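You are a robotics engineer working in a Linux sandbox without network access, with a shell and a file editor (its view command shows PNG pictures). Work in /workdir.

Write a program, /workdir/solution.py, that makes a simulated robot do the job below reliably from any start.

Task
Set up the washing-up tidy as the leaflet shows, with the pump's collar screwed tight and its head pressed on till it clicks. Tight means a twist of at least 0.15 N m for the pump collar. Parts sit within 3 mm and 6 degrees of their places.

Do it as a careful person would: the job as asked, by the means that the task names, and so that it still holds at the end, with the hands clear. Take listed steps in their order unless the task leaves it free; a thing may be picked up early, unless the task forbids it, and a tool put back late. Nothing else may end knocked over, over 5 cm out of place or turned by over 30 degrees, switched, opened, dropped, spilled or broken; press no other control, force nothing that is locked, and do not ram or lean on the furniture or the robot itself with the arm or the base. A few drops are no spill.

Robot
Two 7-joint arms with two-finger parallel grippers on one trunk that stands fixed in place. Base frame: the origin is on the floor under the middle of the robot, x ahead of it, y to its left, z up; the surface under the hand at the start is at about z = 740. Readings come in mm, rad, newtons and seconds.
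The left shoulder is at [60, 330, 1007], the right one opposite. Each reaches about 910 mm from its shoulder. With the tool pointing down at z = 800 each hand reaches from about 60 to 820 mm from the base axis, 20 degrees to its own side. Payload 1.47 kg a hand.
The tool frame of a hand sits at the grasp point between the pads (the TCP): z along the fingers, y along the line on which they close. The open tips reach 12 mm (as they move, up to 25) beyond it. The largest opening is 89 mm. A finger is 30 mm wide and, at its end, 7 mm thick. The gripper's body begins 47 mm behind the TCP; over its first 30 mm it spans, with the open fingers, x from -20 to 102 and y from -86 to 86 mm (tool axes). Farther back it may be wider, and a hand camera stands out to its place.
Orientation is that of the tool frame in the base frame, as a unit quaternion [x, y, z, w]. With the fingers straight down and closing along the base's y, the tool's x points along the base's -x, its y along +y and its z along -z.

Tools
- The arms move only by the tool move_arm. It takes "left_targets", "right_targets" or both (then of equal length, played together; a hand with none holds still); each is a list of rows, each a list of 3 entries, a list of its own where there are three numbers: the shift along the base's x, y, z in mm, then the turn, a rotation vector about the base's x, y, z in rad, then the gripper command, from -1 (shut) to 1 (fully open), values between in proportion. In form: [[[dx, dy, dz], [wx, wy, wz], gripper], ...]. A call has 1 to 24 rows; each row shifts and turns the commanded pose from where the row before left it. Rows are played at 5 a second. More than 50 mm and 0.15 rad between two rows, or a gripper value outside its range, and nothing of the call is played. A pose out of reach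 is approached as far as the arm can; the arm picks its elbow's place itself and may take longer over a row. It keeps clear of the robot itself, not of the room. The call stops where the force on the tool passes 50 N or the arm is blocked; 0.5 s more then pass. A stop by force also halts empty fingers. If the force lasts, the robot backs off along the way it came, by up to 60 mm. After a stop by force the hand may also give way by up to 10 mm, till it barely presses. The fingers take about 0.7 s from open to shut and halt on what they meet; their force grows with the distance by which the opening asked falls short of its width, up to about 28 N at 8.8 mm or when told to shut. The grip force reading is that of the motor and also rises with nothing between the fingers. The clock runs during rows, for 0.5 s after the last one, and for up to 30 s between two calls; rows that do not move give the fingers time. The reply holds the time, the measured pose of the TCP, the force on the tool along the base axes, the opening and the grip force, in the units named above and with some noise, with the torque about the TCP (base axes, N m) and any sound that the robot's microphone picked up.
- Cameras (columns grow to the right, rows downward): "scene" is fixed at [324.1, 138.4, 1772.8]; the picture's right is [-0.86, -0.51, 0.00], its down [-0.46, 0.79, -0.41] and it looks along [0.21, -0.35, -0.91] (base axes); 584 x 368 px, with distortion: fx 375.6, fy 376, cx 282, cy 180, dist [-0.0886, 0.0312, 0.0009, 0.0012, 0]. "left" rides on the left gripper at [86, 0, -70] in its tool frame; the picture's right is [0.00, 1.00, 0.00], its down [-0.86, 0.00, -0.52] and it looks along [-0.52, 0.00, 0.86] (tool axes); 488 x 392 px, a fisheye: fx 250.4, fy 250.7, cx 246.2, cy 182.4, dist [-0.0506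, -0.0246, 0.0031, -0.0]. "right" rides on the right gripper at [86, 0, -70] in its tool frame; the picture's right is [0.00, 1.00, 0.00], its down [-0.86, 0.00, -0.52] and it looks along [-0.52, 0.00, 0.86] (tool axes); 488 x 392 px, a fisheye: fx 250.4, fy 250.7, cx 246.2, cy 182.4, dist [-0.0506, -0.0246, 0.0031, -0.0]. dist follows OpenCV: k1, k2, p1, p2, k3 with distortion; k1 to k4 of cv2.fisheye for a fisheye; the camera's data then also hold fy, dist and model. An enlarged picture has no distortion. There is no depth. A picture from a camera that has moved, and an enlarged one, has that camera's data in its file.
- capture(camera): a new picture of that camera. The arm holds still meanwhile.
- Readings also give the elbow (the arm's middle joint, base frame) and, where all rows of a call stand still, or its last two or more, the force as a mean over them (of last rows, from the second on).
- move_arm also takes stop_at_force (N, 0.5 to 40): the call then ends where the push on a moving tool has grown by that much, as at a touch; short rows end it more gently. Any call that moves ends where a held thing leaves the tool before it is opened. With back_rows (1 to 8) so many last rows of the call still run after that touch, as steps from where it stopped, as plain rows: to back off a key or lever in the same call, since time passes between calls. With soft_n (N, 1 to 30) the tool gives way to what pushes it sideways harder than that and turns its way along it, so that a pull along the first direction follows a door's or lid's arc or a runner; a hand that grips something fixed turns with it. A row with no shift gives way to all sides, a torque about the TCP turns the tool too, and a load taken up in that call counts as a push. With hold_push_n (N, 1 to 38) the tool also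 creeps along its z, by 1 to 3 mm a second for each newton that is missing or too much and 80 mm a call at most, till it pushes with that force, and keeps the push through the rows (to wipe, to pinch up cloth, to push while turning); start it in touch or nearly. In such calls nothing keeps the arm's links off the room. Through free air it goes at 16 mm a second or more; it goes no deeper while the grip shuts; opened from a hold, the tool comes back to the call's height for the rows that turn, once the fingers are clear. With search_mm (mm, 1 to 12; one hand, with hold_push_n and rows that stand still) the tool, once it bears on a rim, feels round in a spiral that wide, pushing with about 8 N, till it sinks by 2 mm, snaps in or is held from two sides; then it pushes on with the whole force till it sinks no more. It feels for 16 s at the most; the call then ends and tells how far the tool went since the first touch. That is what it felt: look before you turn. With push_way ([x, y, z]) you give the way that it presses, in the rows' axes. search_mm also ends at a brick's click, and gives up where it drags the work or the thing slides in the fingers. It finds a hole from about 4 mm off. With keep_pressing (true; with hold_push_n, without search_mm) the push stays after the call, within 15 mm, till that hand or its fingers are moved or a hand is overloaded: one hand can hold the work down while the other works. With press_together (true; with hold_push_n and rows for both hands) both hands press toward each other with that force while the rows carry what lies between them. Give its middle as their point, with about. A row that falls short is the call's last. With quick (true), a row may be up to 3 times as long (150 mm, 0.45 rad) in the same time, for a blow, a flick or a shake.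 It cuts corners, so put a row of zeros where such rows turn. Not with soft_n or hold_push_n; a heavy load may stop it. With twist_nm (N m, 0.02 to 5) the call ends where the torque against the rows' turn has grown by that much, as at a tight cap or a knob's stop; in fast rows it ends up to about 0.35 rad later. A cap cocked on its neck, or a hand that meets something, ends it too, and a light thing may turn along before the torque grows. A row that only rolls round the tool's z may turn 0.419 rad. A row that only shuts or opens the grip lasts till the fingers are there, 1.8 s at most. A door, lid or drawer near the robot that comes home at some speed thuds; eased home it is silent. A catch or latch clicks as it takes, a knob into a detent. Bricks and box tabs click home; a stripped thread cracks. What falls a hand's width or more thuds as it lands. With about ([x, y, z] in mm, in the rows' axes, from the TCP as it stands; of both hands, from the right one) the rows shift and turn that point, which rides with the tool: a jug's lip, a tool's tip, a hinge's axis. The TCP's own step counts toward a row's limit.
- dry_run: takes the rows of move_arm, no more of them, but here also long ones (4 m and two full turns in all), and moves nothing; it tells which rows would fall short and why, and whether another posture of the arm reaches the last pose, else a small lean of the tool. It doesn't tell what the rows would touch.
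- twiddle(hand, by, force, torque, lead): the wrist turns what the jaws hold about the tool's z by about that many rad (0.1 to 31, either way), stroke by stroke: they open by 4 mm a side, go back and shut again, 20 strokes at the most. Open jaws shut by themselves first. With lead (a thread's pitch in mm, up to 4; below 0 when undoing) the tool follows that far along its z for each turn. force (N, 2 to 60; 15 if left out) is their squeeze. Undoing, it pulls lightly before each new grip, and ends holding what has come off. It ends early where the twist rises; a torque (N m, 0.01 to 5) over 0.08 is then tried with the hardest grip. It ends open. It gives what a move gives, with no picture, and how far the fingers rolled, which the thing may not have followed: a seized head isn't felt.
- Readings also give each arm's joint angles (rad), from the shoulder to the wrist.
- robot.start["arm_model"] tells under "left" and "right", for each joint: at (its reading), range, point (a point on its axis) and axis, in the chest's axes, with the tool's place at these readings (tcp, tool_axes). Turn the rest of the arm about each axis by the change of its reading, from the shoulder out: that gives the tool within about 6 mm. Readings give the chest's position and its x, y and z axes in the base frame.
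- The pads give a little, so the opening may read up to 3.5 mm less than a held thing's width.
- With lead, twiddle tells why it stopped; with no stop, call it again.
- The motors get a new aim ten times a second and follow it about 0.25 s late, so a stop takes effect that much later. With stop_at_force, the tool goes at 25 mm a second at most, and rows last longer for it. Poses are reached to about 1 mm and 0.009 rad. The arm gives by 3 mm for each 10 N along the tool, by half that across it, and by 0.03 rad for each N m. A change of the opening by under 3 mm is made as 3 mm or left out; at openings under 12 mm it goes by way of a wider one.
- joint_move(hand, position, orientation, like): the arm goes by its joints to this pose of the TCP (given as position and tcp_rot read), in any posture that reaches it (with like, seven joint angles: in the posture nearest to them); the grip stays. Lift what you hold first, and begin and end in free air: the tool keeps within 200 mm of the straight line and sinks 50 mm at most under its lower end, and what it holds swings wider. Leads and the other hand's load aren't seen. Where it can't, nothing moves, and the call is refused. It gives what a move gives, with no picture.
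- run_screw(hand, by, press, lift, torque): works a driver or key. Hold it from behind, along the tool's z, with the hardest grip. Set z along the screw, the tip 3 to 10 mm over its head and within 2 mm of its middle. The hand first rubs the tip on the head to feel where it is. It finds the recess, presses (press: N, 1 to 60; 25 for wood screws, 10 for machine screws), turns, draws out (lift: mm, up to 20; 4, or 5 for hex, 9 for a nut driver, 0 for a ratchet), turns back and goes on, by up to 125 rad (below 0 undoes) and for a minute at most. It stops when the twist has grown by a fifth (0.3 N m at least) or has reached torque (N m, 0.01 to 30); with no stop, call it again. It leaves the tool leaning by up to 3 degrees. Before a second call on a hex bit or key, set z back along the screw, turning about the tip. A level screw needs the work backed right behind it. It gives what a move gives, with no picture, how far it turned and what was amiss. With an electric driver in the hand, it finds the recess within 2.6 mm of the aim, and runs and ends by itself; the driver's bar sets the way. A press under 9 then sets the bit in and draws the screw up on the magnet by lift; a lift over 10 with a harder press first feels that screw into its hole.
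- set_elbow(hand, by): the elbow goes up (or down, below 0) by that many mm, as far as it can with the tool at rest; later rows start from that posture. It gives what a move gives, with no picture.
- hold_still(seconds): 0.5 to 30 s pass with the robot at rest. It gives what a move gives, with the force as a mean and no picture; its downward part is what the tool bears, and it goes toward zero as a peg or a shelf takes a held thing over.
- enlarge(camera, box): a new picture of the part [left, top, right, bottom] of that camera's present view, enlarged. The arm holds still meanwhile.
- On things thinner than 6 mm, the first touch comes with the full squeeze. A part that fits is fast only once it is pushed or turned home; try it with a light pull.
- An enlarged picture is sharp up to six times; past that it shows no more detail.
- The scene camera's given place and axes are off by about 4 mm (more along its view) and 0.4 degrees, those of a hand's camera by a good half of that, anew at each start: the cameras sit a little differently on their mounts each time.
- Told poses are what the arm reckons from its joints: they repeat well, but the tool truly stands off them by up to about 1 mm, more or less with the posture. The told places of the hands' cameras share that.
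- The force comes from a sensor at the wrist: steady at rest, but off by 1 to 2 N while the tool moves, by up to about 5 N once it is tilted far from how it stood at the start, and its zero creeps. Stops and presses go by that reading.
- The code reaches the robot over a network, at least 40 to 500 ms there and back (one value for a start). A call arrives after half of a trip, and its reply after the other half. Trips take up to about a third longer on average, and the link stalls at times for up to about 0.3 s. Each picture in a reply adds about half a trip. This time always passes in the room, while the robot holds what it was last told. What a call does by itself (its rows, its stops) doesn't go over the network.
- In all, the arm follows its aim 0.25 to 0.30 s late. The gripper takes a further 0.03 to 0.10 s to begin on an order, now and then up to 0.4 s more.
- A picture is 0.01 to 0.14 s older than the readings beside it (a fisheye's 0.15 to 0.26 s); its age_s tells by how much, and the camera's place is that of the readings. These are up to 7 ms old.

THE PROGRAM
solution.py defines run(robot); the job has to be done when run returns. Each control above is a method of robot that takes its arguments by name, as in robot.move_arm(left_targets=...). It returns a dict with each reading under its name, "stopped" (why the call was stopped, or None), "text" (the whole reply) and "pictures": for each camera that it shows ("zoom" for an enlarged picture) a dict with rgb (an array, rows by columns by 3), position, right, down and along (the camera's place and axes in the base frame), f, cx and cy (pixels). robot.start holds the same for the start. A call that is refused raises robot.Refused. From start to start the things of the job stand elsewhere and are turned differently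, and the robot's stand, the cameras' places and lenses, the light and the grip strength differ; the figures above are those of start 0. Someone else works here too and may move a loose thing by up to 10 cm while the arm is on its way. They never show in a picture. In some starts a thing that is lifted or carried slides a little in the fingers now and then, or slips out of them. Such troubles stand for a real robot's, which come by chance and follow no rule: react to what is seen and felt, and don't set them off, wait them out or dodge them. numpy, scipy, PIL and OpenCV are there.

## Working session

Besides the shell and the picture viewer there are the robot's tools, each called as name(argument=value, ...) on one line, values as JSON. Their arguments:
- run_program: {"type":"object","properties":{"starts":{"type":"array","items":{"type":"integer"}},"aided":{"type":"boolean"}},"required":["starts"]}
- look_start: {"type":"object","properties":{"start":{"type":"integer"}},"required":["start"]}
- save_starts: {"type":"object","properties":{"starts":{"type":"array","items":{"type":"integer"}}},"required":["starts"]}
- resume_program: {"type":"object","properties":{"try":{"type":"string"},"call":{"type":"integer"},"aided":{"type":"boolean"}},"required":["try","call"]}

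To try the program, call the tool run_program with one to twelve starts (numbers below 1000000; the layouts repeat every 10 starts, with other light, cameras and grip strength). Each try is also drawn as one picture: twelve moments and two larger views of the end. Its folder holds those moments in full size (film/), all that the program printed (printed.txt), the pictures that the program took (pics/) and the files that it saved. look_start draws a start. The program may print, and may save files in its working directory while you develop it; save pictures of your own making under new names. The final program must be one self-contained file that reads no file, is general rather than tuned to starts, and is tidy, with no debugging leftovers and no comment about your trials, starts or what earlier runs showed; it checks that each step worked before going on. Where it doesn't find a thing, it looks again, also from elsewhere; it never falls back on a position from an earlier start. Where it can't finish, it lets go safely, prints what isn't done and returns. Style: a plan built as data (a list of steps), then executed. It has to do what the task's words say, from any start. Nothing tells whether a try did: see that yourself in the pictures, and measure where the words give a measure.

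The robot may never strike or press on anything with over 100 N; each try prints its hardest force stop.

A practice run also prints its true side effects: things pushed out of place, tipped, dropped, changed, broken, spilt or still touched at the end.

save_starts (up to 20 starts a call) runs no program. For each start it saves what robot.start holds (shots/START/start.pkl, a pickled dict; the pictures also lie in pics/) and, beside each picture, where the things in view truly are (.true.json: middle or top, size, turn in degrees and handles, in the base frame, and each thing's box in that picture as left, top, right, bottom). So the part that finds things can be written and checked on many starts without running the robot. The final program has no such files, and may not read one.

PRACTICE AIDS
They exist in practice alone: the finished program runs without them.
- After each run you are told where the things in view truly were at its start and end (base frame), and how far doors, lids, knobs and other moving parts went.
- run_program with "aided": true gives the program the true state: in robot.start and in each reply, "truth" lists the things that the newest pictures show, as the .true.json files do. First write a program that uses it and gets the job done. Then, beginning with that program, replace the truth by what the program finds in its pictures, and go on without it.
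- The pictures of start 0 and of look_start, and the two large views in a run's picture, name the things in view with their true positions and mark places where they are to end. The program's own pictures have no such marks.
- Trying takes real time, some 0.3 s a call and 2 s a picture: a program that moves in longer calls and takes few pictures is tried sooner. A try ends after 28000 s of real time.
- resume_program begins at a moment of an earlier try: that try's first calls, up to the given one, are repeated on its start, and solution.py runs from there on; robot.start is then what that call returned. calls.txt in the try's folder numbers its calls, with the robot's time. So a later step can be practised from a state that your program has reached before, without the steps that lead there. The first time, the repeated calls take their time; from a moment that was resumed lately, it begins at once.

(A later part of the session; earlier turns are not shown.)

```bash
cd /workdir && cat src/c_things.py
```

```text
# ---------------------------------------------------------------- the things

ROUND = 24          # a round thing counts as having this many equal sides
SHAKY = 3.0         # a pinch with this flaw will do to move a thing, but not to seat it
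UPRIGHT, UPSIDE_DOWN = np.eye(3), rot(np.pi * X)
ON_SIDE, ON_END = rot(90 * DEG * X), rot(90 * DEG * Y)
GRIP = np.dtype([('tool', float, (4, 4)), ('width', float), ('flaw', float), ('stand_off', float)])


@dataclass
class Pinch:
    """A place where the pads may close on a thing, from any side."""
    centre: tuple
    axes: list          # the lines on which they may close
    width: float
    depth: float        # how far the tips reach past the centre
    flaw: float = 0.0   # how much worse it holds than the best pinch


def fan(axis, about):
    """Directions all round `about`, beginning with `axis`."""
    return list(rot(np.outer(np.arange(ROUND) * 2 * np.pi / ROUND, about)) @ axis)


class Thing:
    """A shape with its colour, its ways of resting and of being held, and its pose once that is known.

    The colour is given relative to the bench's.
    """

    def __init__(self, name, pieces, colour, sides=1, rests=(UPRIGHT,), pinches=(), bears=True):
        self.name, self.mesh, self.colour = name, Mesh(*pieces), np.array(colour, float)
        self.sides, self.pinches = sides, pinches
        self.bears = bears      # whether other things can lie on it
        self.rests = [self.resting(axes) for axes in rests]
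        self.skin = self.mesh.scatter(int(self.mesh.areas.sum() / (4 if pinches else 9)))[0]
        self.tree = cKDTree(self.skin)
        self.balls = np.column_stack([self.mesh.scatter(120)[0], np.full(120, 3.0)])
        outermost = np.unique((self.mesh.points @ spread_ways(60).T).argmax(axis=0))
        self.feet = np.vstack([self.mesh.points[outermost], self.balls[::5, :3]])
        self.pose = None
        self.last = None        # where it was when it was lost from sight
        self.riders = []        # the things that are seated on it

    @property
    def middle(self):
        return carry(self.pose, self.mesh.middle)

    @property
    def stack(self):
        """Itself and all that rides on it."""
        return [self] + [thing for rider in self.riders for thing in rider.stack]

    def lose(self):
        if self.pose is not None:
            self.last, self.pose = self.pose, None

    def move_to(self, pose):
        """Takes a newly measured pose; its riders go along."""
        before = self.last if self.pose is None else self.pose
        for rider in self.stack[1:]:
            if rider.pose is not None:
                rider.pose = pose @ inv(before) @ rider.pose
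        self.pose = pose

    def apart(self, one, other):
        """How far its surface in one pose lies, on average, from its surface in the other."""
        return self.tree.query(carry(inv(other) @ one, self.balls[:, :3]))[0].mean()

    def resting(self, axes):
        """The pose, turned like this, in which it touches z = 0 with its middle over the origin."""
        x, y, _ = axes @ self.mesh.middle
        return pose_of((-x, -y, -(self.mesh.points @ axes[2]).min()), axes)

    def grip(self, tool, width, flaw=0.0):
        stand_off = tip_length(width) - carry(inv(tool), self.mesh.points)[:, 2].min() + 20
        return np.array([(tool, width, flaw, stand_off)], GRIP)

    @cached_property
    def grips(self):
        """All tool poses, in its own frame, at which nothing but the pads touches it."""
        grips = []
        for pinch in self.pinches:
            for closing in pinch.axes:
                for way in fan(unit(np.cross(closing, Y if abs(closing[1]) < 0.5 else X)), closing):
                    tool = pose_of(pinch.centre + way * (pinch.depth - tip_length(pinch.width)),
                                   np.column_stack([np.cross(closing, way), closing, way]))
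                    balls = moved_balls(tool, hand_balls(round(pinch.width)))
                    if (self.tree.query(balls[:, :3], distance_upper_bound=30)[0] > balls[:, 3] - 0.9).all():
                        grips.append(self.grip(tool, pinch.width, pinch.flaw))
        return np.concatenate(grips)


def tray_shape():
    outer = [ring(120 - i, 52 - i, 10 - i, z) for i, z in ((0, 0), (0, 22.5), (0.45, 23.55), (1.5, 24))]
    pockets = [[ring(half_x + i, half_y + i, corner + i, z, at, steps) for i, z in ((0.8, 24), (0, 20), (0, 9))]
               for at, half_x, half_y, corner, steps in (((-82, 0), 27.3, 27.3, 2.8, 2), ((0, -13), 42.1, 28.3, 2.8, 2),
                                                         ((82, -13), 28.1, 28.1, 28.1, 10))]
    holes = [[ring(r, r, r, z, (x, 37)) for r, z in ((4.7, 24), (3.65, 20), (3.65, 9))] for x in (-25, 95)]
    return ([loft(outer, (True, False)), plate(outer[-1], [hollow[0] for hollow in pockets + holes])]
            + [loft(hollow, (False, True)) for hollow in pockets + holes])


def board_shape():
    return [loft([ring(280, 135, 15, z) for z in (0, 10)]),
            block((-200, 50, 10), (-170, 80, 54)), block((-62, 108, 10), (82, 128, 54))]


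def leaflet_shape():
    """The leaning sheet and, as thin panels, the frames of its pictures."""
    panels = [(a, b, low, high) for low, high in ((98, 185), (185, 270)) for a, b in ((-199, -100), (-100, 0), (0, 99), (99, 199))]
    panels += [(-199, -100, 9, 98), (-100, 49, 9, 98), (55, 192, 17, 78)]
    pieces = [block((-210, 0, 0), (210, 3, 297))]
    pieces += [block((a + 0.1, -0.3, low + 0.1), (b - 0.1, 0.1, high - 0.1)) for a, b, low, high in panels]
    return [(points @ rot(28.5 * DEG * X), faces) for points, faces in pieces]


def cradle_shape():
    return ([block((x - 5, -27, 0), (x + 5, 27, 8)) for x in (-36, 36)]
            + [block((-40.99, y - 4, 8), (40.99, y + 4, 15.5)) for y in (-23, -7.67, 7.67, 23)]
            + [block((-30, y - 2.9, 15.5), (30, y + 2.9, 41.4)) for y in (-23, 23)])


def flask_shape():
    body = [ring(26 - i, 26 - i, 7 - i, z) for i, z in ((2.6, 0), (0.8, 0.8), (0, 2.6), (0, 88.4), (0.8, 90.2), (2.6, 91))]
    neck = [(21.7, 90.5), (19.1, 96.2), (12.1, 100.8), (13.4, 105), (13.4, 118.8), (12.4, 119.9), (10.7, 119.9), (10.7, 91.5)]
    return [loft(body), lathe(neck)]


def collar_shape():
    profile = [(15, 0), (17.6, 0), (17.6, 16.5), (15.7, 18), (8.6, 18), (8.6, 15.2), (15, 15.2), (15, 0)]
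    return [loft([ring(r, r, r, z, steps=10) for r, z in profile], (False, False))]


def rail_shape():
    bend = [(46 + 14 * np.cos(a), 121.5 + 14 * np.sin(a)) for a in np.linspace(0, np.pi / 2, 6)]
    half = [(60, 0), (60, 119.5)] + bend + [(44, 135.5)]
    return [tube(half + [(-x, z) for x, z in half[::-1]], 3)]


def make_things():
    brush = [(20.1, 0), (19.6, 26.5), (20.7, 26.5), (21.1, 30), (20.8, 35), (17.3, 39.7), (11, 41.7), (10.6, 49),
             (15.3, 56), (17, 62), (16.2, 67), (12.3, 70.4), (6, 71.7)]
    barrel = [(2.9, 0), (2.9, 65.5), (8.4, 73.6), (8.4, 105), (13, 105), (13, 107.5), (7.45, 107.5), (7.45, 120.6),
              (4, 123), (4, 137.9), (2.9, 139)]
    dish = [(26, 0), (27, 1), (27, 25), (26, 26), (24.7, 26), (23.7, 25), (23.7, 5)]
    head = [lathe([(4, 12), (4, 0), (10.8, 0), (12, 19.4), (10, 22)]), tube([(9, 16), (37.8, 15.5), (45.1, 11)], 3.3)]
    return SimpleNamespace(
        tray=Thing('tray', tray_shape(), (0.42, 0.53, 0.49)),
        board=Thing('board', board_shape(), (0.83, 0.63, 0.45)),
        leaflet=Thing('leaflet', leaflet_shape(), (1.24, 1.24, 1.26), bears=False),
        cradle=Thing('sponge cradle', cradle_shape(), (0.75, 0.59, 0.4), 2, (UPRIGHT, ON_SIDE, ON_END, UPSIDE_DOWN),
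                     [Pinch((0, 0, 32), [Y], 52, 11), Pinch((0, 0, 35), [Y], 52, 6, 0.5),
                      Pinch((0, 0, 14), [Y], 54, 8, 1), Pinch((0, 20, 25), [Z, -Z], 34, 8, 2)]),
        dish=Thing('brush dish', [lathe(dish, 12)], (0.8, 0.75, 0.68), ROUND, (UPRIGHT, ON_END, UPSIDE_DOWN),
                   [Pinch((0, 0, 22), [Y], 54, 3.5, 0.5), Pinch((0, 0, 13), [Y], 54, 7), Pinch((0, 19, 13), [Z, -Z], 26, 10, 2)]),
        brush=Thing('palm brush', [lathe(brush)], (0.94, 0.79, 0.56), ROUND, (UPRIGHT, ON_END),
                    [Pinch((0, 0, 32), [Y], 42, 7), Pinch((0, 0, 62), [Y], 34, 10, 1)]),
        flask=Thing('flask', flask_shape(), (1.12, 1.07, 1.0), 4, (UPRIGHT, ON_END),
                    [Pinch((0, 0, 80), [Y], 52, 12), Pinch((0, 0, 65), [Y], 52, 12)]),
        barrel=Thing('pump barrel', [lathe(barrel, 8)], (0.92, 0.89, 0.87), ROUND, (rot(84.5 * DEG * Y),),
                     [Pinch((0, 0, 115), [Y], 15, 5), Pinch((0, 0, 125), [Y], 15, 10, 1), Pinch((0, 0, 87), [Y], 17, 6, 2)]),
        collar=Thing('pump collar', collar_shape(), (0.64, 0.64, 0.62), ROUND, (UPRIGHT, ON_END, UPSIDE_DOWN),
                     [Pinch((0, 0, 10), [Y], 35.5, 6), Pinch((0, 0, 14), [Y], 35.5, 4, 0.7), Pinch((0, 0, 4), [Y], 35.5, 4, 0.7),
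                      Pinch((0, 12, 9), [Z, -Z], 18, 8, 2)]),
        head=Thing('pump head', head, (0.29, 0.28, 0.27), 1, (UPRIGHT, ON_SIDE, ON_SIDE.T, UPSIDE_DOWN),
                   [Pinch((0, 0, 13), fan(Y, Z), 23.5, 8), Pinch((0, 0, 17), fan(Y, Z), 23.5, 5, 0.7),
                    Pinch((0, 0, 11), [Z, -Z], 22, 6, 2), Pinch((17.5, 0, 13), [X, -X], 59, 7, 4),
                    Pinch((30, 0, 15.7), fan(Y, X), 6.6, 5, 6)]),
        rail=Thing('cloth rail', rail_shape(), (0.75, 0.7, 0.65), 2, (ON_SIDE,),
                   [Pinch((0, 0, 135.5), fan(Y, X), 6, 9), Pinch((0, 0, 135.5), [Z, -Z], 6, 1.5, 3)]))


@dataclass
class Seat:
    """Where a part belongs: at a point of another thing, upright and in line with a frame."""
    part: Thing
    base: Thing
    at: tuple
    frame: Thing
    depth: float                # how far the part sinks in
    loose: float = 0.0          # how much higher it sits before it is screwed or pressed home
    push: float = 0.0           # with how many newtons the hand that brings it may press it on
    from_above: float = 0.0     # how much it matters that this hand comes from above

    @property
    def pose(self):
        return pose_of(carry(self.base.pose, self.at), rot(heading(self.frame.pose[:3, 0]) * Z))

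    @property
    def nearest(self):
        """The seated pose that asks the least turn of the part."""
        off, sides = heading((inv(self.pose) @ self.part.pose)[:3, 0]), self.part.sides
        return self.pose @ turned((off if sides == ROUND else off - wrapped(off, 2 * np.pi / sides)) * Z)

    @property
    def miss(self):
        """The shift and turn that would seat the part."""
        return twist_between(self.part.pose, self.nearest, np.zeros(3))

    @property
    def holds(self):
        """Whether the part sits here; one that is fastened later may still be loose."""
        miss = self.miss
        if self.loose:
            return length(miss[:2]) < 4 and -self.loose - 4 < miss[2] < 4 and length(miss[3:5]) < 12 * DEG
        return length(miss[:2]) < 2.5 and abs(miss[2]) < 3 and length(miss[3:]) < 5.5 * DEG

    @property
    def likely_poses(self):
        """Poses in which the part may have come to rest here."""
        heights = np.outer(np.arange(0, self.loose + 1, 2.5), Z)
        return (shifted(self.pose, heights)[:, None] @ spins(ROUND)[:ROUND // self.part.sides]).reshape(-1, 4, 4)


def make_seats(things):
    """The parts' places in the tidy, as the leaflet shows them, and the holders in which two of them come."""
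    tray, board = things.tray, things.board
    return SimpleNamespace(
        cradle=Seat(things.cradle, tray, (0, -13, 9), tray, depth=15),
        dish=Seat(things.dish, tray, (82, -13, 9), tray, depth=15),
        brush=Seat(things.brush, things.dish, (0, 0, 5), tray, depth=21),
        flask=Seat(things.flask, tray, (-82, 0, 9), tray, depth=15),
        barrel=Seat(things.barrel, things.flask, (0, 0, 15), tray, depth=105),
        collar=Seat(things.collar, things.barrel, (0, 0, 93), tray, depth=46, loose=8, from_above=2),
        head=Seat(things.head, things.barrel, (0, 0, 129), tray, depth=10, loose=8, push=22, from_above=4),
        rail=Seat(things.rail, tray, (35, 37, 9), tray, depth=15),
        barrel_holder=Seat(things.barrel, board, (-185, 65, 14), board, depth=40),
        rail_holder=Seat(things.rail, board, (10, 118, 14), board, depth=40))
```

```bash
cd /workdir && cat src/d_vision.py
```

```text
# ---------------------------------------------------------------- fitting shapes to pictures

class Pinhole:
    """A camera without distortion."""

    def __init__(self, pose, f, centre):
        self.pose, self.f, self.centre = pose, f, np.array(centre)

    @property
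    def eye(self):
        return self.pose[:3, 3]

    def project(self, points):
        local = carry(inv(self.pose), points)
        depth = np.maximum(local[..., 2], 1.0)
        return local[..., :2] / depth[..., None] * self.f + self.centre, depth

    def scale(self, point):
        """Pixels to a mm at that point."""
        return self.f / float(self.project(point)[1])

    def hidden(self, points, things, slack=1.2):
        """Which points lie behind one of the (mesh, pose) pairs."""
        spots, depths = self.project(points)
        spots = spots.astype(np.float32)
        covered = np.zeros(len(points), bool)
        for mesh, pose in things if len(points) else ():
            eye = carry(inv(pose), self.eye)
            faces = mesh.faces[((eye - mesh.points[mesh.faces[:, 0]]) * mesh.normals).sum(axis=1) > 0]
            pixels, depth = self.project(carry(pose, mesh.points))
            corners, depth = pixels[faces].astype(np.float32), depth[faces]
            low, high = corners.min(axis=1), corners.max(axis=1)
            near = ((high >= spots.min(axis=0)) & (low <= spots.max(axis=0))).all(axis=1) & (depth.min(axis=1) > 1)
            corners, depth, low, high = corners[near], depth[near], low[near], high[near]
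            point, face = np.nonzero((spots[:, :1] >= low[:, 0]) & (spots[:, :1] <= high[:, 0])
                                     & (spots[:, 1:] >= low[:, 1]) & (spots[:, 1:] <= high[:, 1]))
            a = corners[face] - spots[point, None]
            b, c = np.roll(a, -1, axis=1), np.roll(a, -2, axis=1)
            shares = c[..., 0] * b[..., 1] - c[..., 1] * b[..., 0]
            within = (shares >= 0).all(axis=1) & (shares.sum(axis=1) > 1e-3)
            shares, point, face = shares[within], point[within], face[within]
            covered[point[shares.sum(axis=1) / (shares / depth[face]).sum(axis=1) < depths[point] - slack]] = True
        return covered

    def edge_points(self, mesh, pose, count):
        """Points on the edges that a mesh shows, in the mesh's frame, the edges' directions and the points' spacing."""
        eye = carry(inv(pose), self.eye)
        facing = (unit(eye - mesh.points[mesh.faces[:, 0]]) * mesh.normals).sum(axis=1)[mesh.beside]
        rim = facing[:, 0] * facing[:, 1] < 0
        ends = mesh.points[mesh.edges[rim | (mesh.creased & (facing.min(axis=1) > 0))]]
        ways = ends[:, 1] - ends[:, 0]
        lengths = length(np.cross(ways, unit(ends[:, 0] - eye)))
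        run = np.cumsum(lengths)
        along = (np.arange(count) + 0.5) / count * run[-1]
        edge = np.searchsorted(run, along)
        points = ends[edge, 1] - ways[edge] * ((run[edge] - along) / lengths[edge])[:, None]
        keep = ~self.hidden(carry(pose, points), [(mesh, pose)])
        return points[keep], unit(ways[edge])[keep], run[-1] / count

    def across(self, points, ways):
        """The pixels of edge points and the directions across the edges there."""
        pixels = self.project(points)[0]
        along = unit(self.project(points + 0.1 * ways)[0] - pixels)
        return pixels, np.stack([-along[:, 1], along[:, 0]], axis=1)


class View(Pinhole):
    """An enlarged picture, its camera and the edges in it."""

    def __init__(self, picture, arm, robot_balls):
        self.arm, self.told = arm, camera_pose(picture)
        super().__init__(self.told @ arm.mount, picture['f'], (picture['cx'], picture['cy']))
        local = carry(inv(self.pose), robot_balls[:, :3])
        self.balls = robot_balls[(local[:, 2] > 0) & (length(local) > robot_balls[:, 3] + 12)]
        self.rgb = cv2.GaussianBlur(picture['rgb'].astype(np.float32), (0, 0), 1.1)
        self.size = np.array(self.rgb.shape[1::-1])
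        slopes = [cv2.Scharr(self.rgb, cv2.CV_32F, dx, 1 - dx) / 32 for dx in (1, 0)]
        grey = [slope.mean(axis=2, keepdims=True) for slope in slopes]
        self.slopes = [mean + 1.6 * (slope - mean) for slope, mean in zip(slopes, grey)]
        self.grain = max(0.25, float(np.quantile(length(self.slopes[0][::3, ::3]), 0.4)))

    def inside(self, pixels, margin=3):
        return ((pixels >= margin) & (pixels < self.size - margin)).all(axis=-1)

    def outline(self, mesh, pose, count, others=()):
        """The edge points of a mesh that nothing covers, their directions, their share of all and the length they span."""
        points, ways, spacing = self.edge_points(mesh, pose, count)
        placed = carry(pose, points)
        keep = self.inside(self.project(placed)[0])
        keep[keep] = ~screened(self.eye, placed[keep], self.balls)
        keep[keep] = ~self.hidden(placed[keep], others)
        return points[keep], ways[keep], keep.sum() / max(len(keep), 1), keep.sum() * spacing

    @cached_property
    def edge_distances(self):
        """For each direction, how far each pixel is from an edge that runs about that way."""
        sx, sy = self.slopes
        xx, xy, yy = (sx * sx).sum(axis=2), (sx * sy).sum(axis=2), (sy * sy).sum(axis=2)
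        soft = np.hypot(*(length(cv2.GaussianBlur(slope, (0, 0), 2.5)) for slope in self.slopes))
        across, rise = np.arctan2(2 * xy, xx - yy) / 2, 20 * np.maximum(np.sqrt(xx + yy) - soft, 0) / self.grain
        edges = cv2.Canny(*((rise * wave(across)).astype(np.int16) for wave in (np.cos, np.sin)), 40, 70, L2gradient=True) > 0
        return np.array([cv2.distanceTransform(np.uint8(~edges | (np.abs(np.cos(across - way)) > 0.36)), cv2.DIST_L2, 3)
                         for way in np.arange(BINS) * np.pi / BINS])

    def edges_near(self, pixels, normals, reach, most=4):
        """The clearest edges within `reach` pixels along each normal: their offsets and how clear they are (0 to 1)."""
        step = max(0.7, reach / 30)
        offsets = np.arange(-np.ceil(reach / step) - 1, np.ceil(reach / step) + 2) * step
        tangents = np.stack([normals[:, 1], -normals[:, 0]], axis=1)
        line = pixels[:, None] + offsets[:, None] * normals[:, None]
        sx, sy = (sum(cv2.remap(slope, (line + side * tangents[:, None]).astype(np.float32), None, cv2.INTER_LINEAR)
                      for side in (-2, 0, 2)) / 3 for slope in self.slopes)
        nx, ny = normals[:, 0, None, None], normals[:, 1, None, None]
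        rise, skew = ((sx * nx + sy * ny) ** 2).sum(axis=2), ((sy * nx - sx * ny) ** 2).sum(axis=2)
        rise, clean = np.sqrt(rise), np.maximum(rise - 4 * skew, 0)
        before, here, after = rise[:, :-2], rise[:, 1:-1], rise[:, 2:]
        power = np.where((here > before) & (here >= after), clean[:, 1:-1], 0)
        found = offsets[1:-1] + step * np.clip(0.5 * (before - after) / np.minimum(before - 2 * here + after, -1e-6), -1, 1)
        best = np.argsort(-power, axis=1)[:, :most]
        power = np.take_along_axis(power, best, axis=1)
        return np.take_along_axis(found, best, axis=1), power / (power + (2.5 * self.grain) ** 2)


def screened(eye, points, balls):
    """Which points have one of the balls between themselves and the eye."""
    centres = balls[:, :3] - eye
    along = unit(points - eye) @ centres.T
    return ((length(centres) ** 2 - along ** 2 < (balls[:, 3] + 1.5) ** 2)
            & (along > 0) & (along < length(points - eye)[:, None] + 2)).any(axis=1)


def camera_pose(picture):
    axes = np.column_stack([picture['right'], picture['down'], picture['along']])
    return pose_of(picture['position'], Rotation.from_matrix(axes).as_matrix())


class Match:
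    """The edge points of one thing in one view, each with the picture's edges that it may belong to."""

    def __init__(self, view, mesh, pose, reach, others, count):
        self.view = view
        self.points, ways, self.share, self.span = view.outline(mesh, pose, count, others)
        self.scale = view.scale(carry(pose, mesh.middle))
        if len(self.points):
            self.pixels, self.normals = view.across(carry(pose, self.points), ways @ pose[:3, :3].T)
            self.offsets, self.clearness = view.edges_near(self.pixels, self.normals, max(reach * self.scale, 4))

    def misses(self, pose, blur):
        """For each point: how far it lies from its likely edge (mm), its weight, and the pull of that edge in space."""
        placed = carry(pose, self.points)
        pixels, depth = self.view.project(placed)
        gaps = (self.offsets - ((pixels - self.pixels) * self.normals).sum(axis=1)[:, None]) / self.scale
        likely = self.clearness * np.exp(-0.5 * (gaps / max(blur, 0.8 / self.scale)) ** 2)
        total = (likely ** 2).sum(axis=1) + 1e-12
        slant = ((pixels - self.view.centre) * self.normals).sum(axis=1) / self.view.f
        pull = np.column_stack([self.normals, -slant]) * (self.view.f / depth / self.scale)[:, None]
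        return (likely ** 2 * gaps).sum(axis=1) / total, likely.max(axis=1), pull @ self.view.pose[:3, :3].T, placed


@dataclass
class Guess:
    """A thing's pose and how far it may be off: along x, y, z and about them."""
    thing: Thing
    pose: np.ndarray
    slack: np.ndarray
    scores: np.ndarray = None   # for each view, the share of its visible edges that the picture bears out
    shares: np.ndarray = None   # for each view, the share of its edges that should be visible
    spans: np.ndarray = None    # for each view, the length of those edges

    @property
    def body(self):
        return self.thing.mesh, self.pose

    @property
    def middle(self):
        return carry(self.pose, self.thing.mesh.middle)

    @property
    def score(self):
        return float(self.scores @ self.shares / (self.shares.sum() + 0.03))

    @property
    def gain(self):
        """The length of edge that it explains beyond chance."""
        return float((self.scores - 0.25) @ self.spans)


LOOSE = np.array([6, 6, 6, 0.15, 0.15, 0.15])
LEVEL = np.array([6, 6, 3, 0.003, 0.003, 0.1])
GROUNDED = np.array([6, 6, 0.4, 0.003, 0.003, 0.1])
CAMERA_SLACK = np.full(3, 0.6)
MOUNT_SLACK = np.array([3, 3, 3, 0.006, 0.006, 0.006])
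WIDE, FINE = (5, 3.5, 2.4), (1.6, 1.0, 0.6, 0.4)
SURE = 0.42         # the score from which a fit is believed


def fit(guesses, views, others, blurs, calibrate=False, count=260):
    """Moves the guesses till their edges lie on those of the pictures, and scores them.

    Each camera may be a little off as well; `calibrate` also finds how the cameras sit on their mounts.
    """
    arms = list(dict.fromkeys(view.arm for view in views)) if calibrate else []
    starts, offsets = [guess.pose for guess in guesses], np.zeros((len(views), 3))
    slack = np.hstack([guess.slack for guess in guesses] + [CAMERA_SLACK] * len(views) + [MOUNT_SLACK] * len(arms))
    first_view, first_mount = 6 * len(guesses), 6 * len(guesses) + 3 * len(views)
    for view in views:
        view.pose = view.told @ view.arm.mount
    for blur in blurs:
        matches = [[Match(view, *guess.body, 3 * blur, others + [g.body for g in guesses if g is not guess], count)
                    for view in views] for guess in guesses]
        for _ in range(3):
            gone = np.hstack([twist_between(start, guess.pose, guess.thing.mesh.middle) for start, guess in zip(starts, guesses)]
                             + [offsets.ravel()] + [twist_between(np.eye(4), arm.mount, np.zeros(3)) for arm in arms])
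            stiffness, force = np.diag(slack ** -2.0), -gone / slack ** 2
            for i, guess in enumerate(guesses):
                guess.scores = np.zeros(len(views))
                guess.shares, guess.spans = np.transpose([(match.share, match.span) for match in matches[i]])
                for k, view in enumerate(views):
                    if len(matches[i][k].points) < 8:
                        continue
                    gaps, weights, pulls, points = matches[i][k].misses(guess.pose, blur)
                    effects = np.zeros((len(gaps), len(slack)))
                    effects[:, 6 * i:6 * i + 6] = np.hstack([pulls, np.cross(points - guess.middle, pulls)])
                    effects[:, first_view + 3 * k:first_view + 3 * k + 3] = -pulls
                    if calibrate:
                        at, axes = first_mount + 6 * arms.index(view.arm), view.pose[:3, :3]
                        effects[:, at:at + 6] = -np.hstack([pulls @ axes, np.cross(points - view.eye, pulls) @ axes])
                    weighted = effects.T * weights / (2 * blur) ** 2
                    stiffness, force = stiffness + weighted @ effects, force + weighted @ gaps
                    guess.scores[k] = weights.mean()
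            step = 1.2 * np.linalg.solve(stiffness, force)
            for guess, twist in zip(guesses, step[:first_view].reshape(-1, 6)):
                guess.pose = twisted(guess.pose, twist, guess.middle)
            for arm, twist in zip(arms, step[first_mount:].reshape(-1, 6)):
                arm.mount = arm.mount @ pose_of(twist[:3], rot(twist[3:]))
            offsets += step[first_view:first_mount].reshape(-1, 3)
            for view, offset in zip(views, offsets):
                view.pose = shifted(view.told @ view.arm.mount, offset)
    return guesses
```

```bash
cd /workdir && cat src/e_search.py
```

```text
# ---------------------------------------------------------------- searching pictures for a thing

BENCH = np.array([[250, -680], [1050, 680]])    # the corners of the area in which things are sought
BINS = 8                                        # edge directions that are told apart
ASPECTS = spread_ways(128)
CHANCE = np.random.default_rng(1)


def tones_of(rgb):
    """Colours as warmth, greenness and lightness, each on a log scale."""
    red, green, blue = np.moveaxis(np.log(rgb), -1, 0)
    return np.stack([red - blue, green - (red + blue) / 2, green], axis=-1)


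@lru_cache(None)
def sketches(mesh):
    """For each aspect of a mesh: 40 edge points, the directions of those edges, and 12 points on its faces."""
    skin, normals = mesh.scatter(150)
    drawn = []
    for aspect in ASPECTS:
        axes = rot(turn_onto(Z, -aspect))
        camera = Pinhole(pose_of(mesh.middle + (400 + mesh.radius) * aspect, axes), 500, (0, 0))
        points, ways, _ = camera.edge_points(mesh, np.eye(4), 160)
        facing = np.where(camera.hidden(skin, [(mesh, np.eye(4))]), -1, normals @ aspect)
        faces = skin[facing >= min(0.35, facing.max())]
        points, ways, faces = (each[np.linspace(0, len(each) - 1, count).astype(int)]
                               for each, count in ((points, 40), (ways, 40), (faces, 12)))
        drawn.append(np.vstack([points, points + ways, faces]))
    return np.array(drawn, np.float32)


class Relief:
    """The height of whatever is known to stand on the bench."""
    CELL = 3.0

    def __init__(self, things):
        self.heights = np.full((np.ptp(BENCH, axis=0) / self.CELL).astype(int), TABLE, np.float32)
        for points in (carry(thing.pose, thing.skin) for thing in things if thing.bears):
            np.maximum.at(self.heights, self.cells(points), points[:, 2].astype(np.float32))
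        self.heights = cv2.erode(cv2.dilate(self.heights, np.ones((3, 3))), np.ones((5, 5)))

    def cells(self, points):
        cells = np.clip(((points[..., :2] - BENCH[0]) / self.CELL).astype(int), 0, np.array(self.heights.shape) - 1)
        return cells[..., 0], cells[..., 1]

    def settle(self, thing, poses):
        """The poses raised or lowered till the thing touches what is under it."""
        points = carry(poses, thing.feet)
        return shifted(poses, np.outer((self.heights[self.cells(points)] - points[..., 2]).max(axis=1), Z))


class Evidence:
    """What one view tells of a thing: where edges run, where its colour shows, and how far the sight is free."""

    def __init__(self, view, thing, others):
        self.view, self.thing = view, thing
        self.scale = view.f * max(-view.pose[2, 2], 0.4) / (view.eye[2] - TABLE - 20)
        self.free = np.full(view.size[::-1], 5000, np.float32)
        for other in others:
            pixels, depth = view.project(carry(other.pose, other.skin))
            shown = view.inside(pixels) & (depth > 1)
            np.minimum.at(self.free, tuple(pixels[shown].astype(int).T[::-1]), depth[shown])
        self.free = cv2.erode(self.free, np.ones((int(2 * self.scale) * 2 + 1,) * 2)) + 15
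        for (column, row), depth, radius in zip(*view.project(view.balls[:, :3]), view.balls[:, 3]):
            if depth > radius + 5:
                cv2.circle(self.free, (int(column), int(row)), int((radius + 1) * view.f / depth), 0, -1)
        self.free = np.pad(self.free[3:-3, 3:-3], 3)
        off = (tones_of((view.rgb + 3) / view.arm.white) - tones_of(thing.colour)) / (0.18, 0.06, 0.5)
        self.tint = cv2.dilate(1 / (1 + ((off ** 2).sum(axis=2) / 3) ** 2), np.ones((int(self.scale) * 2 + 1,) * 2))
        self.distances = view.edge_distances / np.float32(self.scale)
        self.nearness = lru_cache(None)(self.nearness)

    def spots(self, pixels):
        """Flat indices into the picture."""
        column, row = (np.clip(pixels[..., i], 0, self.view.size[i] - 1).astype(np.int32) for i in (0, 1))
        return row * self.view.size[0] + column

    def appeal(self, points):
        """How much the picture looks like the thing round each point, and whether it shows the point."""
        reach = self.thing.mesh.radius * self.scale
        crossed = [cv2.blur((edges < 2).astype(np.float32), (int(2 * reach) | 1,) * 2) for edges in self.distances]
        busy = np.max([np.minimum(crossed[i], crossed[i - BINS // 2]) for i in range(BINS // 2)], axis=0)
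        tinted = cv2.blur(self.tint.astype(np.float32), (int(0.6 * reach) | 1,) * 2)
        pixels, depth = self.view.project(points)
        spots = self.spots(pixels)
        shown = self.free.take(spots) > depth
        return shown * (np.minimum(busy * self.thing.mesh.radius, 2) * tinted).take(spots), shown

    def tally(self, poses, blur):
        """For each pose, sums over its sketch: edge points met, edge points shown, face points in its colour, face points shown."""
        view, mesh = self.view, self.thing.mesh
        local = (inv(view.pose) @ poses).astype(np.float32)
        middles = carry(local, mesh.middle[None])[:, 0]
        live = view.inside(middles[:, :2] / np.maximum(middles[:, 2:], 1) * view.f + view.centre, -mesh.radius * self.scale / 2)
        aspect = (np.einsum('ni,nij->nj', -middles[live], local[live, :3, :3]) @ ASPECTS.T).argmax(axis=1)
        points = carry(local[live], sketches(mesh)[aspect])
        pixels = points[..., :2] / np.maximum(points[..., 2:], 1) * np.float32(view.f) + view.centre.astype(np.float32)
        spots = self.spots(pixels)
        shown = self.free.take(spots) > points[..., 2]
        bins = np.rint(heading(pixels[:, 40:80] - pixels[:, :40]) * (BINS / np.pi)).astype(np.int32) % BINS
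        met = self.nearness(blur).take(bins * self.free.size + spots[:, :40])
        sums = np.zeros((4, len(poses)))
        sums[:, live] = [part.mean(axis=1) for part in (met * shown[:, :40], shown[:, :40],
                                                        self.tint.take(spots[:, 80:]) * shown[:, 80:], shown[:, 80:])]
        return sums * min(self.scale, 1)

    def nearness(self, blur):
        """For each direction and pixel: how near an edge is, less what mere clutter would give."""
        near = np.exp(-0.5 * (self.distances / max(blur, 1.2 / self.scale)) ** 2)
        return near - 0.6 * np.array([cv2.blur(each, (int(14 * blur * self.scale) | 1,) * 2) for each in near])


class Search:
    """Seeks a thing that lies still among other things, in some views."""

    def __init__(self, thing, views, others):
        self.thing, self.views, self.others = thing, views, others
        self.evidence = [Evidence(view, thing, others) for view in views]
        self.relief = Relief(other for other in others if other not in thing.stack)

    def rate(self, poses, blur):
        """How well the pictures bear out each pose by its edges, and by its colour."""
        met, edges, tinted, faces = sum(each.tally(poses, blur) for each in self.evidence)
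        return met / (edges + 0.35), tinted / (faces + 0.02)

    def merits(self, poses, blur):
        edges, colour = self.rate(poses, blur)
        return edges * (0.15 + colour)

    def scatter(self, rest, area, count):
        """Poses like `rest`, some of them leaning, strewn over those spots of an area that look promising."""
        spots = np.column_stack([CHANCE.uniform(*area, (6 * count, 2)), np.zeros(6 * count)])
        spots[:, 2] = self.relief.heights[self.relief.cells(spots)]
        appeal, shown = np.sum([each.appeal(spots + carry(rest, self.thing.mesh.middle)) for each in self.evidence], axis=0)
        odds = (appeal / (shown + 0.5)) ** 2 + 1e-9
        leaning = CHANCE.random((count, 1)) < (0.3 if self.thing.pinches else 0)
        axes = rot(CHANCE.normal(size=(count, 3)) * (0.4, 0.4, 0) * leaning) @ rot(np.outer(CHANCE.uniform(-np.pi, np.pi, count), Z))
        return pose_of(CHANCE.choice(spots, count, p=odds / odds.sum()), axes) @ rest

    def climb(self, poses, litter=14):
        """Improves the best of many poses by trial; gives (merit, pose) pairs."""
        thing, middle, radius = self.thing, self.thing.mesh.middle, self.thing.mesh.radius
        blur, broods = max(4.5, 0.09 * radius), poses[:, None]
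        for keep in np.geomspace(len(poses) / 40, 20, 6).astype(int):
            broods = self.relief.settle(thing, broods.reshape(-1, 4, 4)).reshape(broods.shape)
            merits = self.merits(broods.reshape(-1, 4, 4), blur).reshape(broods.shape[:2])
            best = np.argsort(-merits.max(axis=1))[:keep]
            parents, merits = broods[best, merits.argmax(axis=1)[best]], merits.max(axis=1)[best]
            blur = max(0.75 * blur, 1.5)
            steps = CHANCE.normal(size=(keep, litter, 6)) * blur * CHANCE.uniform(0.2, 1.3, (keep, litter, 1))
            steps[:, 0] = 0
            turns = rot(steps[..., 3:].reshape(-1, 3) * (1 if thing.pinches else Z) / radius).reshape(keep, litter, 3, 3)
            broods = pose_of(carry(parents, middle[None]) + steps[..., :3], turns @ parents[:, None, :3, :3]) @ pose_of(-middle)
        return list(zip(merits, parents))

    def candidates(self, area, homes=(), count=12000):
        """The likeliest poses in an area or among those of the homes, the best first."""
        found = [max(zip(self.merits(poses, 2.0), poses), key=itemgetter(0)) for poses in homes]
        for rest in self.thing.rests:
            found += self.climb(self.scatter(rest, area, count))
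        found.sort(key=itemgetter(0), reverse=True)
        distinct, alike = [], 0.04 * self.thing.mesh.radius + 1.2
        for merit, pose in found:
            if merit > max(0.5 * found[0][0], 0.05) and all(self.thing.apart(pose, other) > alike for other in distinct):
                distinct.append(pose)
                MERITS[id(pose)] = merit  # dev
        return distinct

    def refine(self, pose):
        """Fits the thing from this pose; it is taken to lie level on what is under it unless the pictures speak against that."""
        thing, bodies = self.thing, [(other.mesh, other.pose) for other in self.others]
        free, = fit([Guess(thing, pose, LOOSE if thing.pinches else 2 * LEVEL)], self.views, bodies, WIDE + FINE)
        ups = (np.array(thing.rests)[:, None] @ spins(thing.sides))[..., 2, :3].reshape(-1, 3) @ free.pose[:3, :3].T
        up = ups[np.argmax(ups[:, 2])]
        if angle_between(up, Z) > 16 * DEG:
            return free
        flat = twisted(free.pose, np.hstack([np.zeros(3), turn_onto(up, Z)]), free.middle)
        settled = self.relief.settle(thing, flat[None])[0]
        level = Guess(thing, settled, GROUNDED) if abs(settled[2, 3] - flat[2, 3]) < 4 else Guess(thing, flat, LEVEL)
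        fit([level], self.views, bodies, WIDE[-1:] + FINE)
        return level if level.score > 0.88 * free.score else free

    def best(self, poses):
        """The best fit from any of these poses, the first being preferred; None if none is convincing."""
        guesses = [self.refine(pose) for pose in poses]
        for guess in guesses: note(self, guess)  # dev
        sure = [guess for guess in guesses if guess.score > SURE and self.rate(guess.pose[None], 2.0)[1][0] > 0.3]
        best = max(sure, key=lambda guess: guess.gain * (1.15 if guess is guesses[0] else 1), default=None)
        if guesses: show(best or guesses[0], self.views, [(o.mesh, o.pose) for o in self.others], best is None)  # dev
        return best
```

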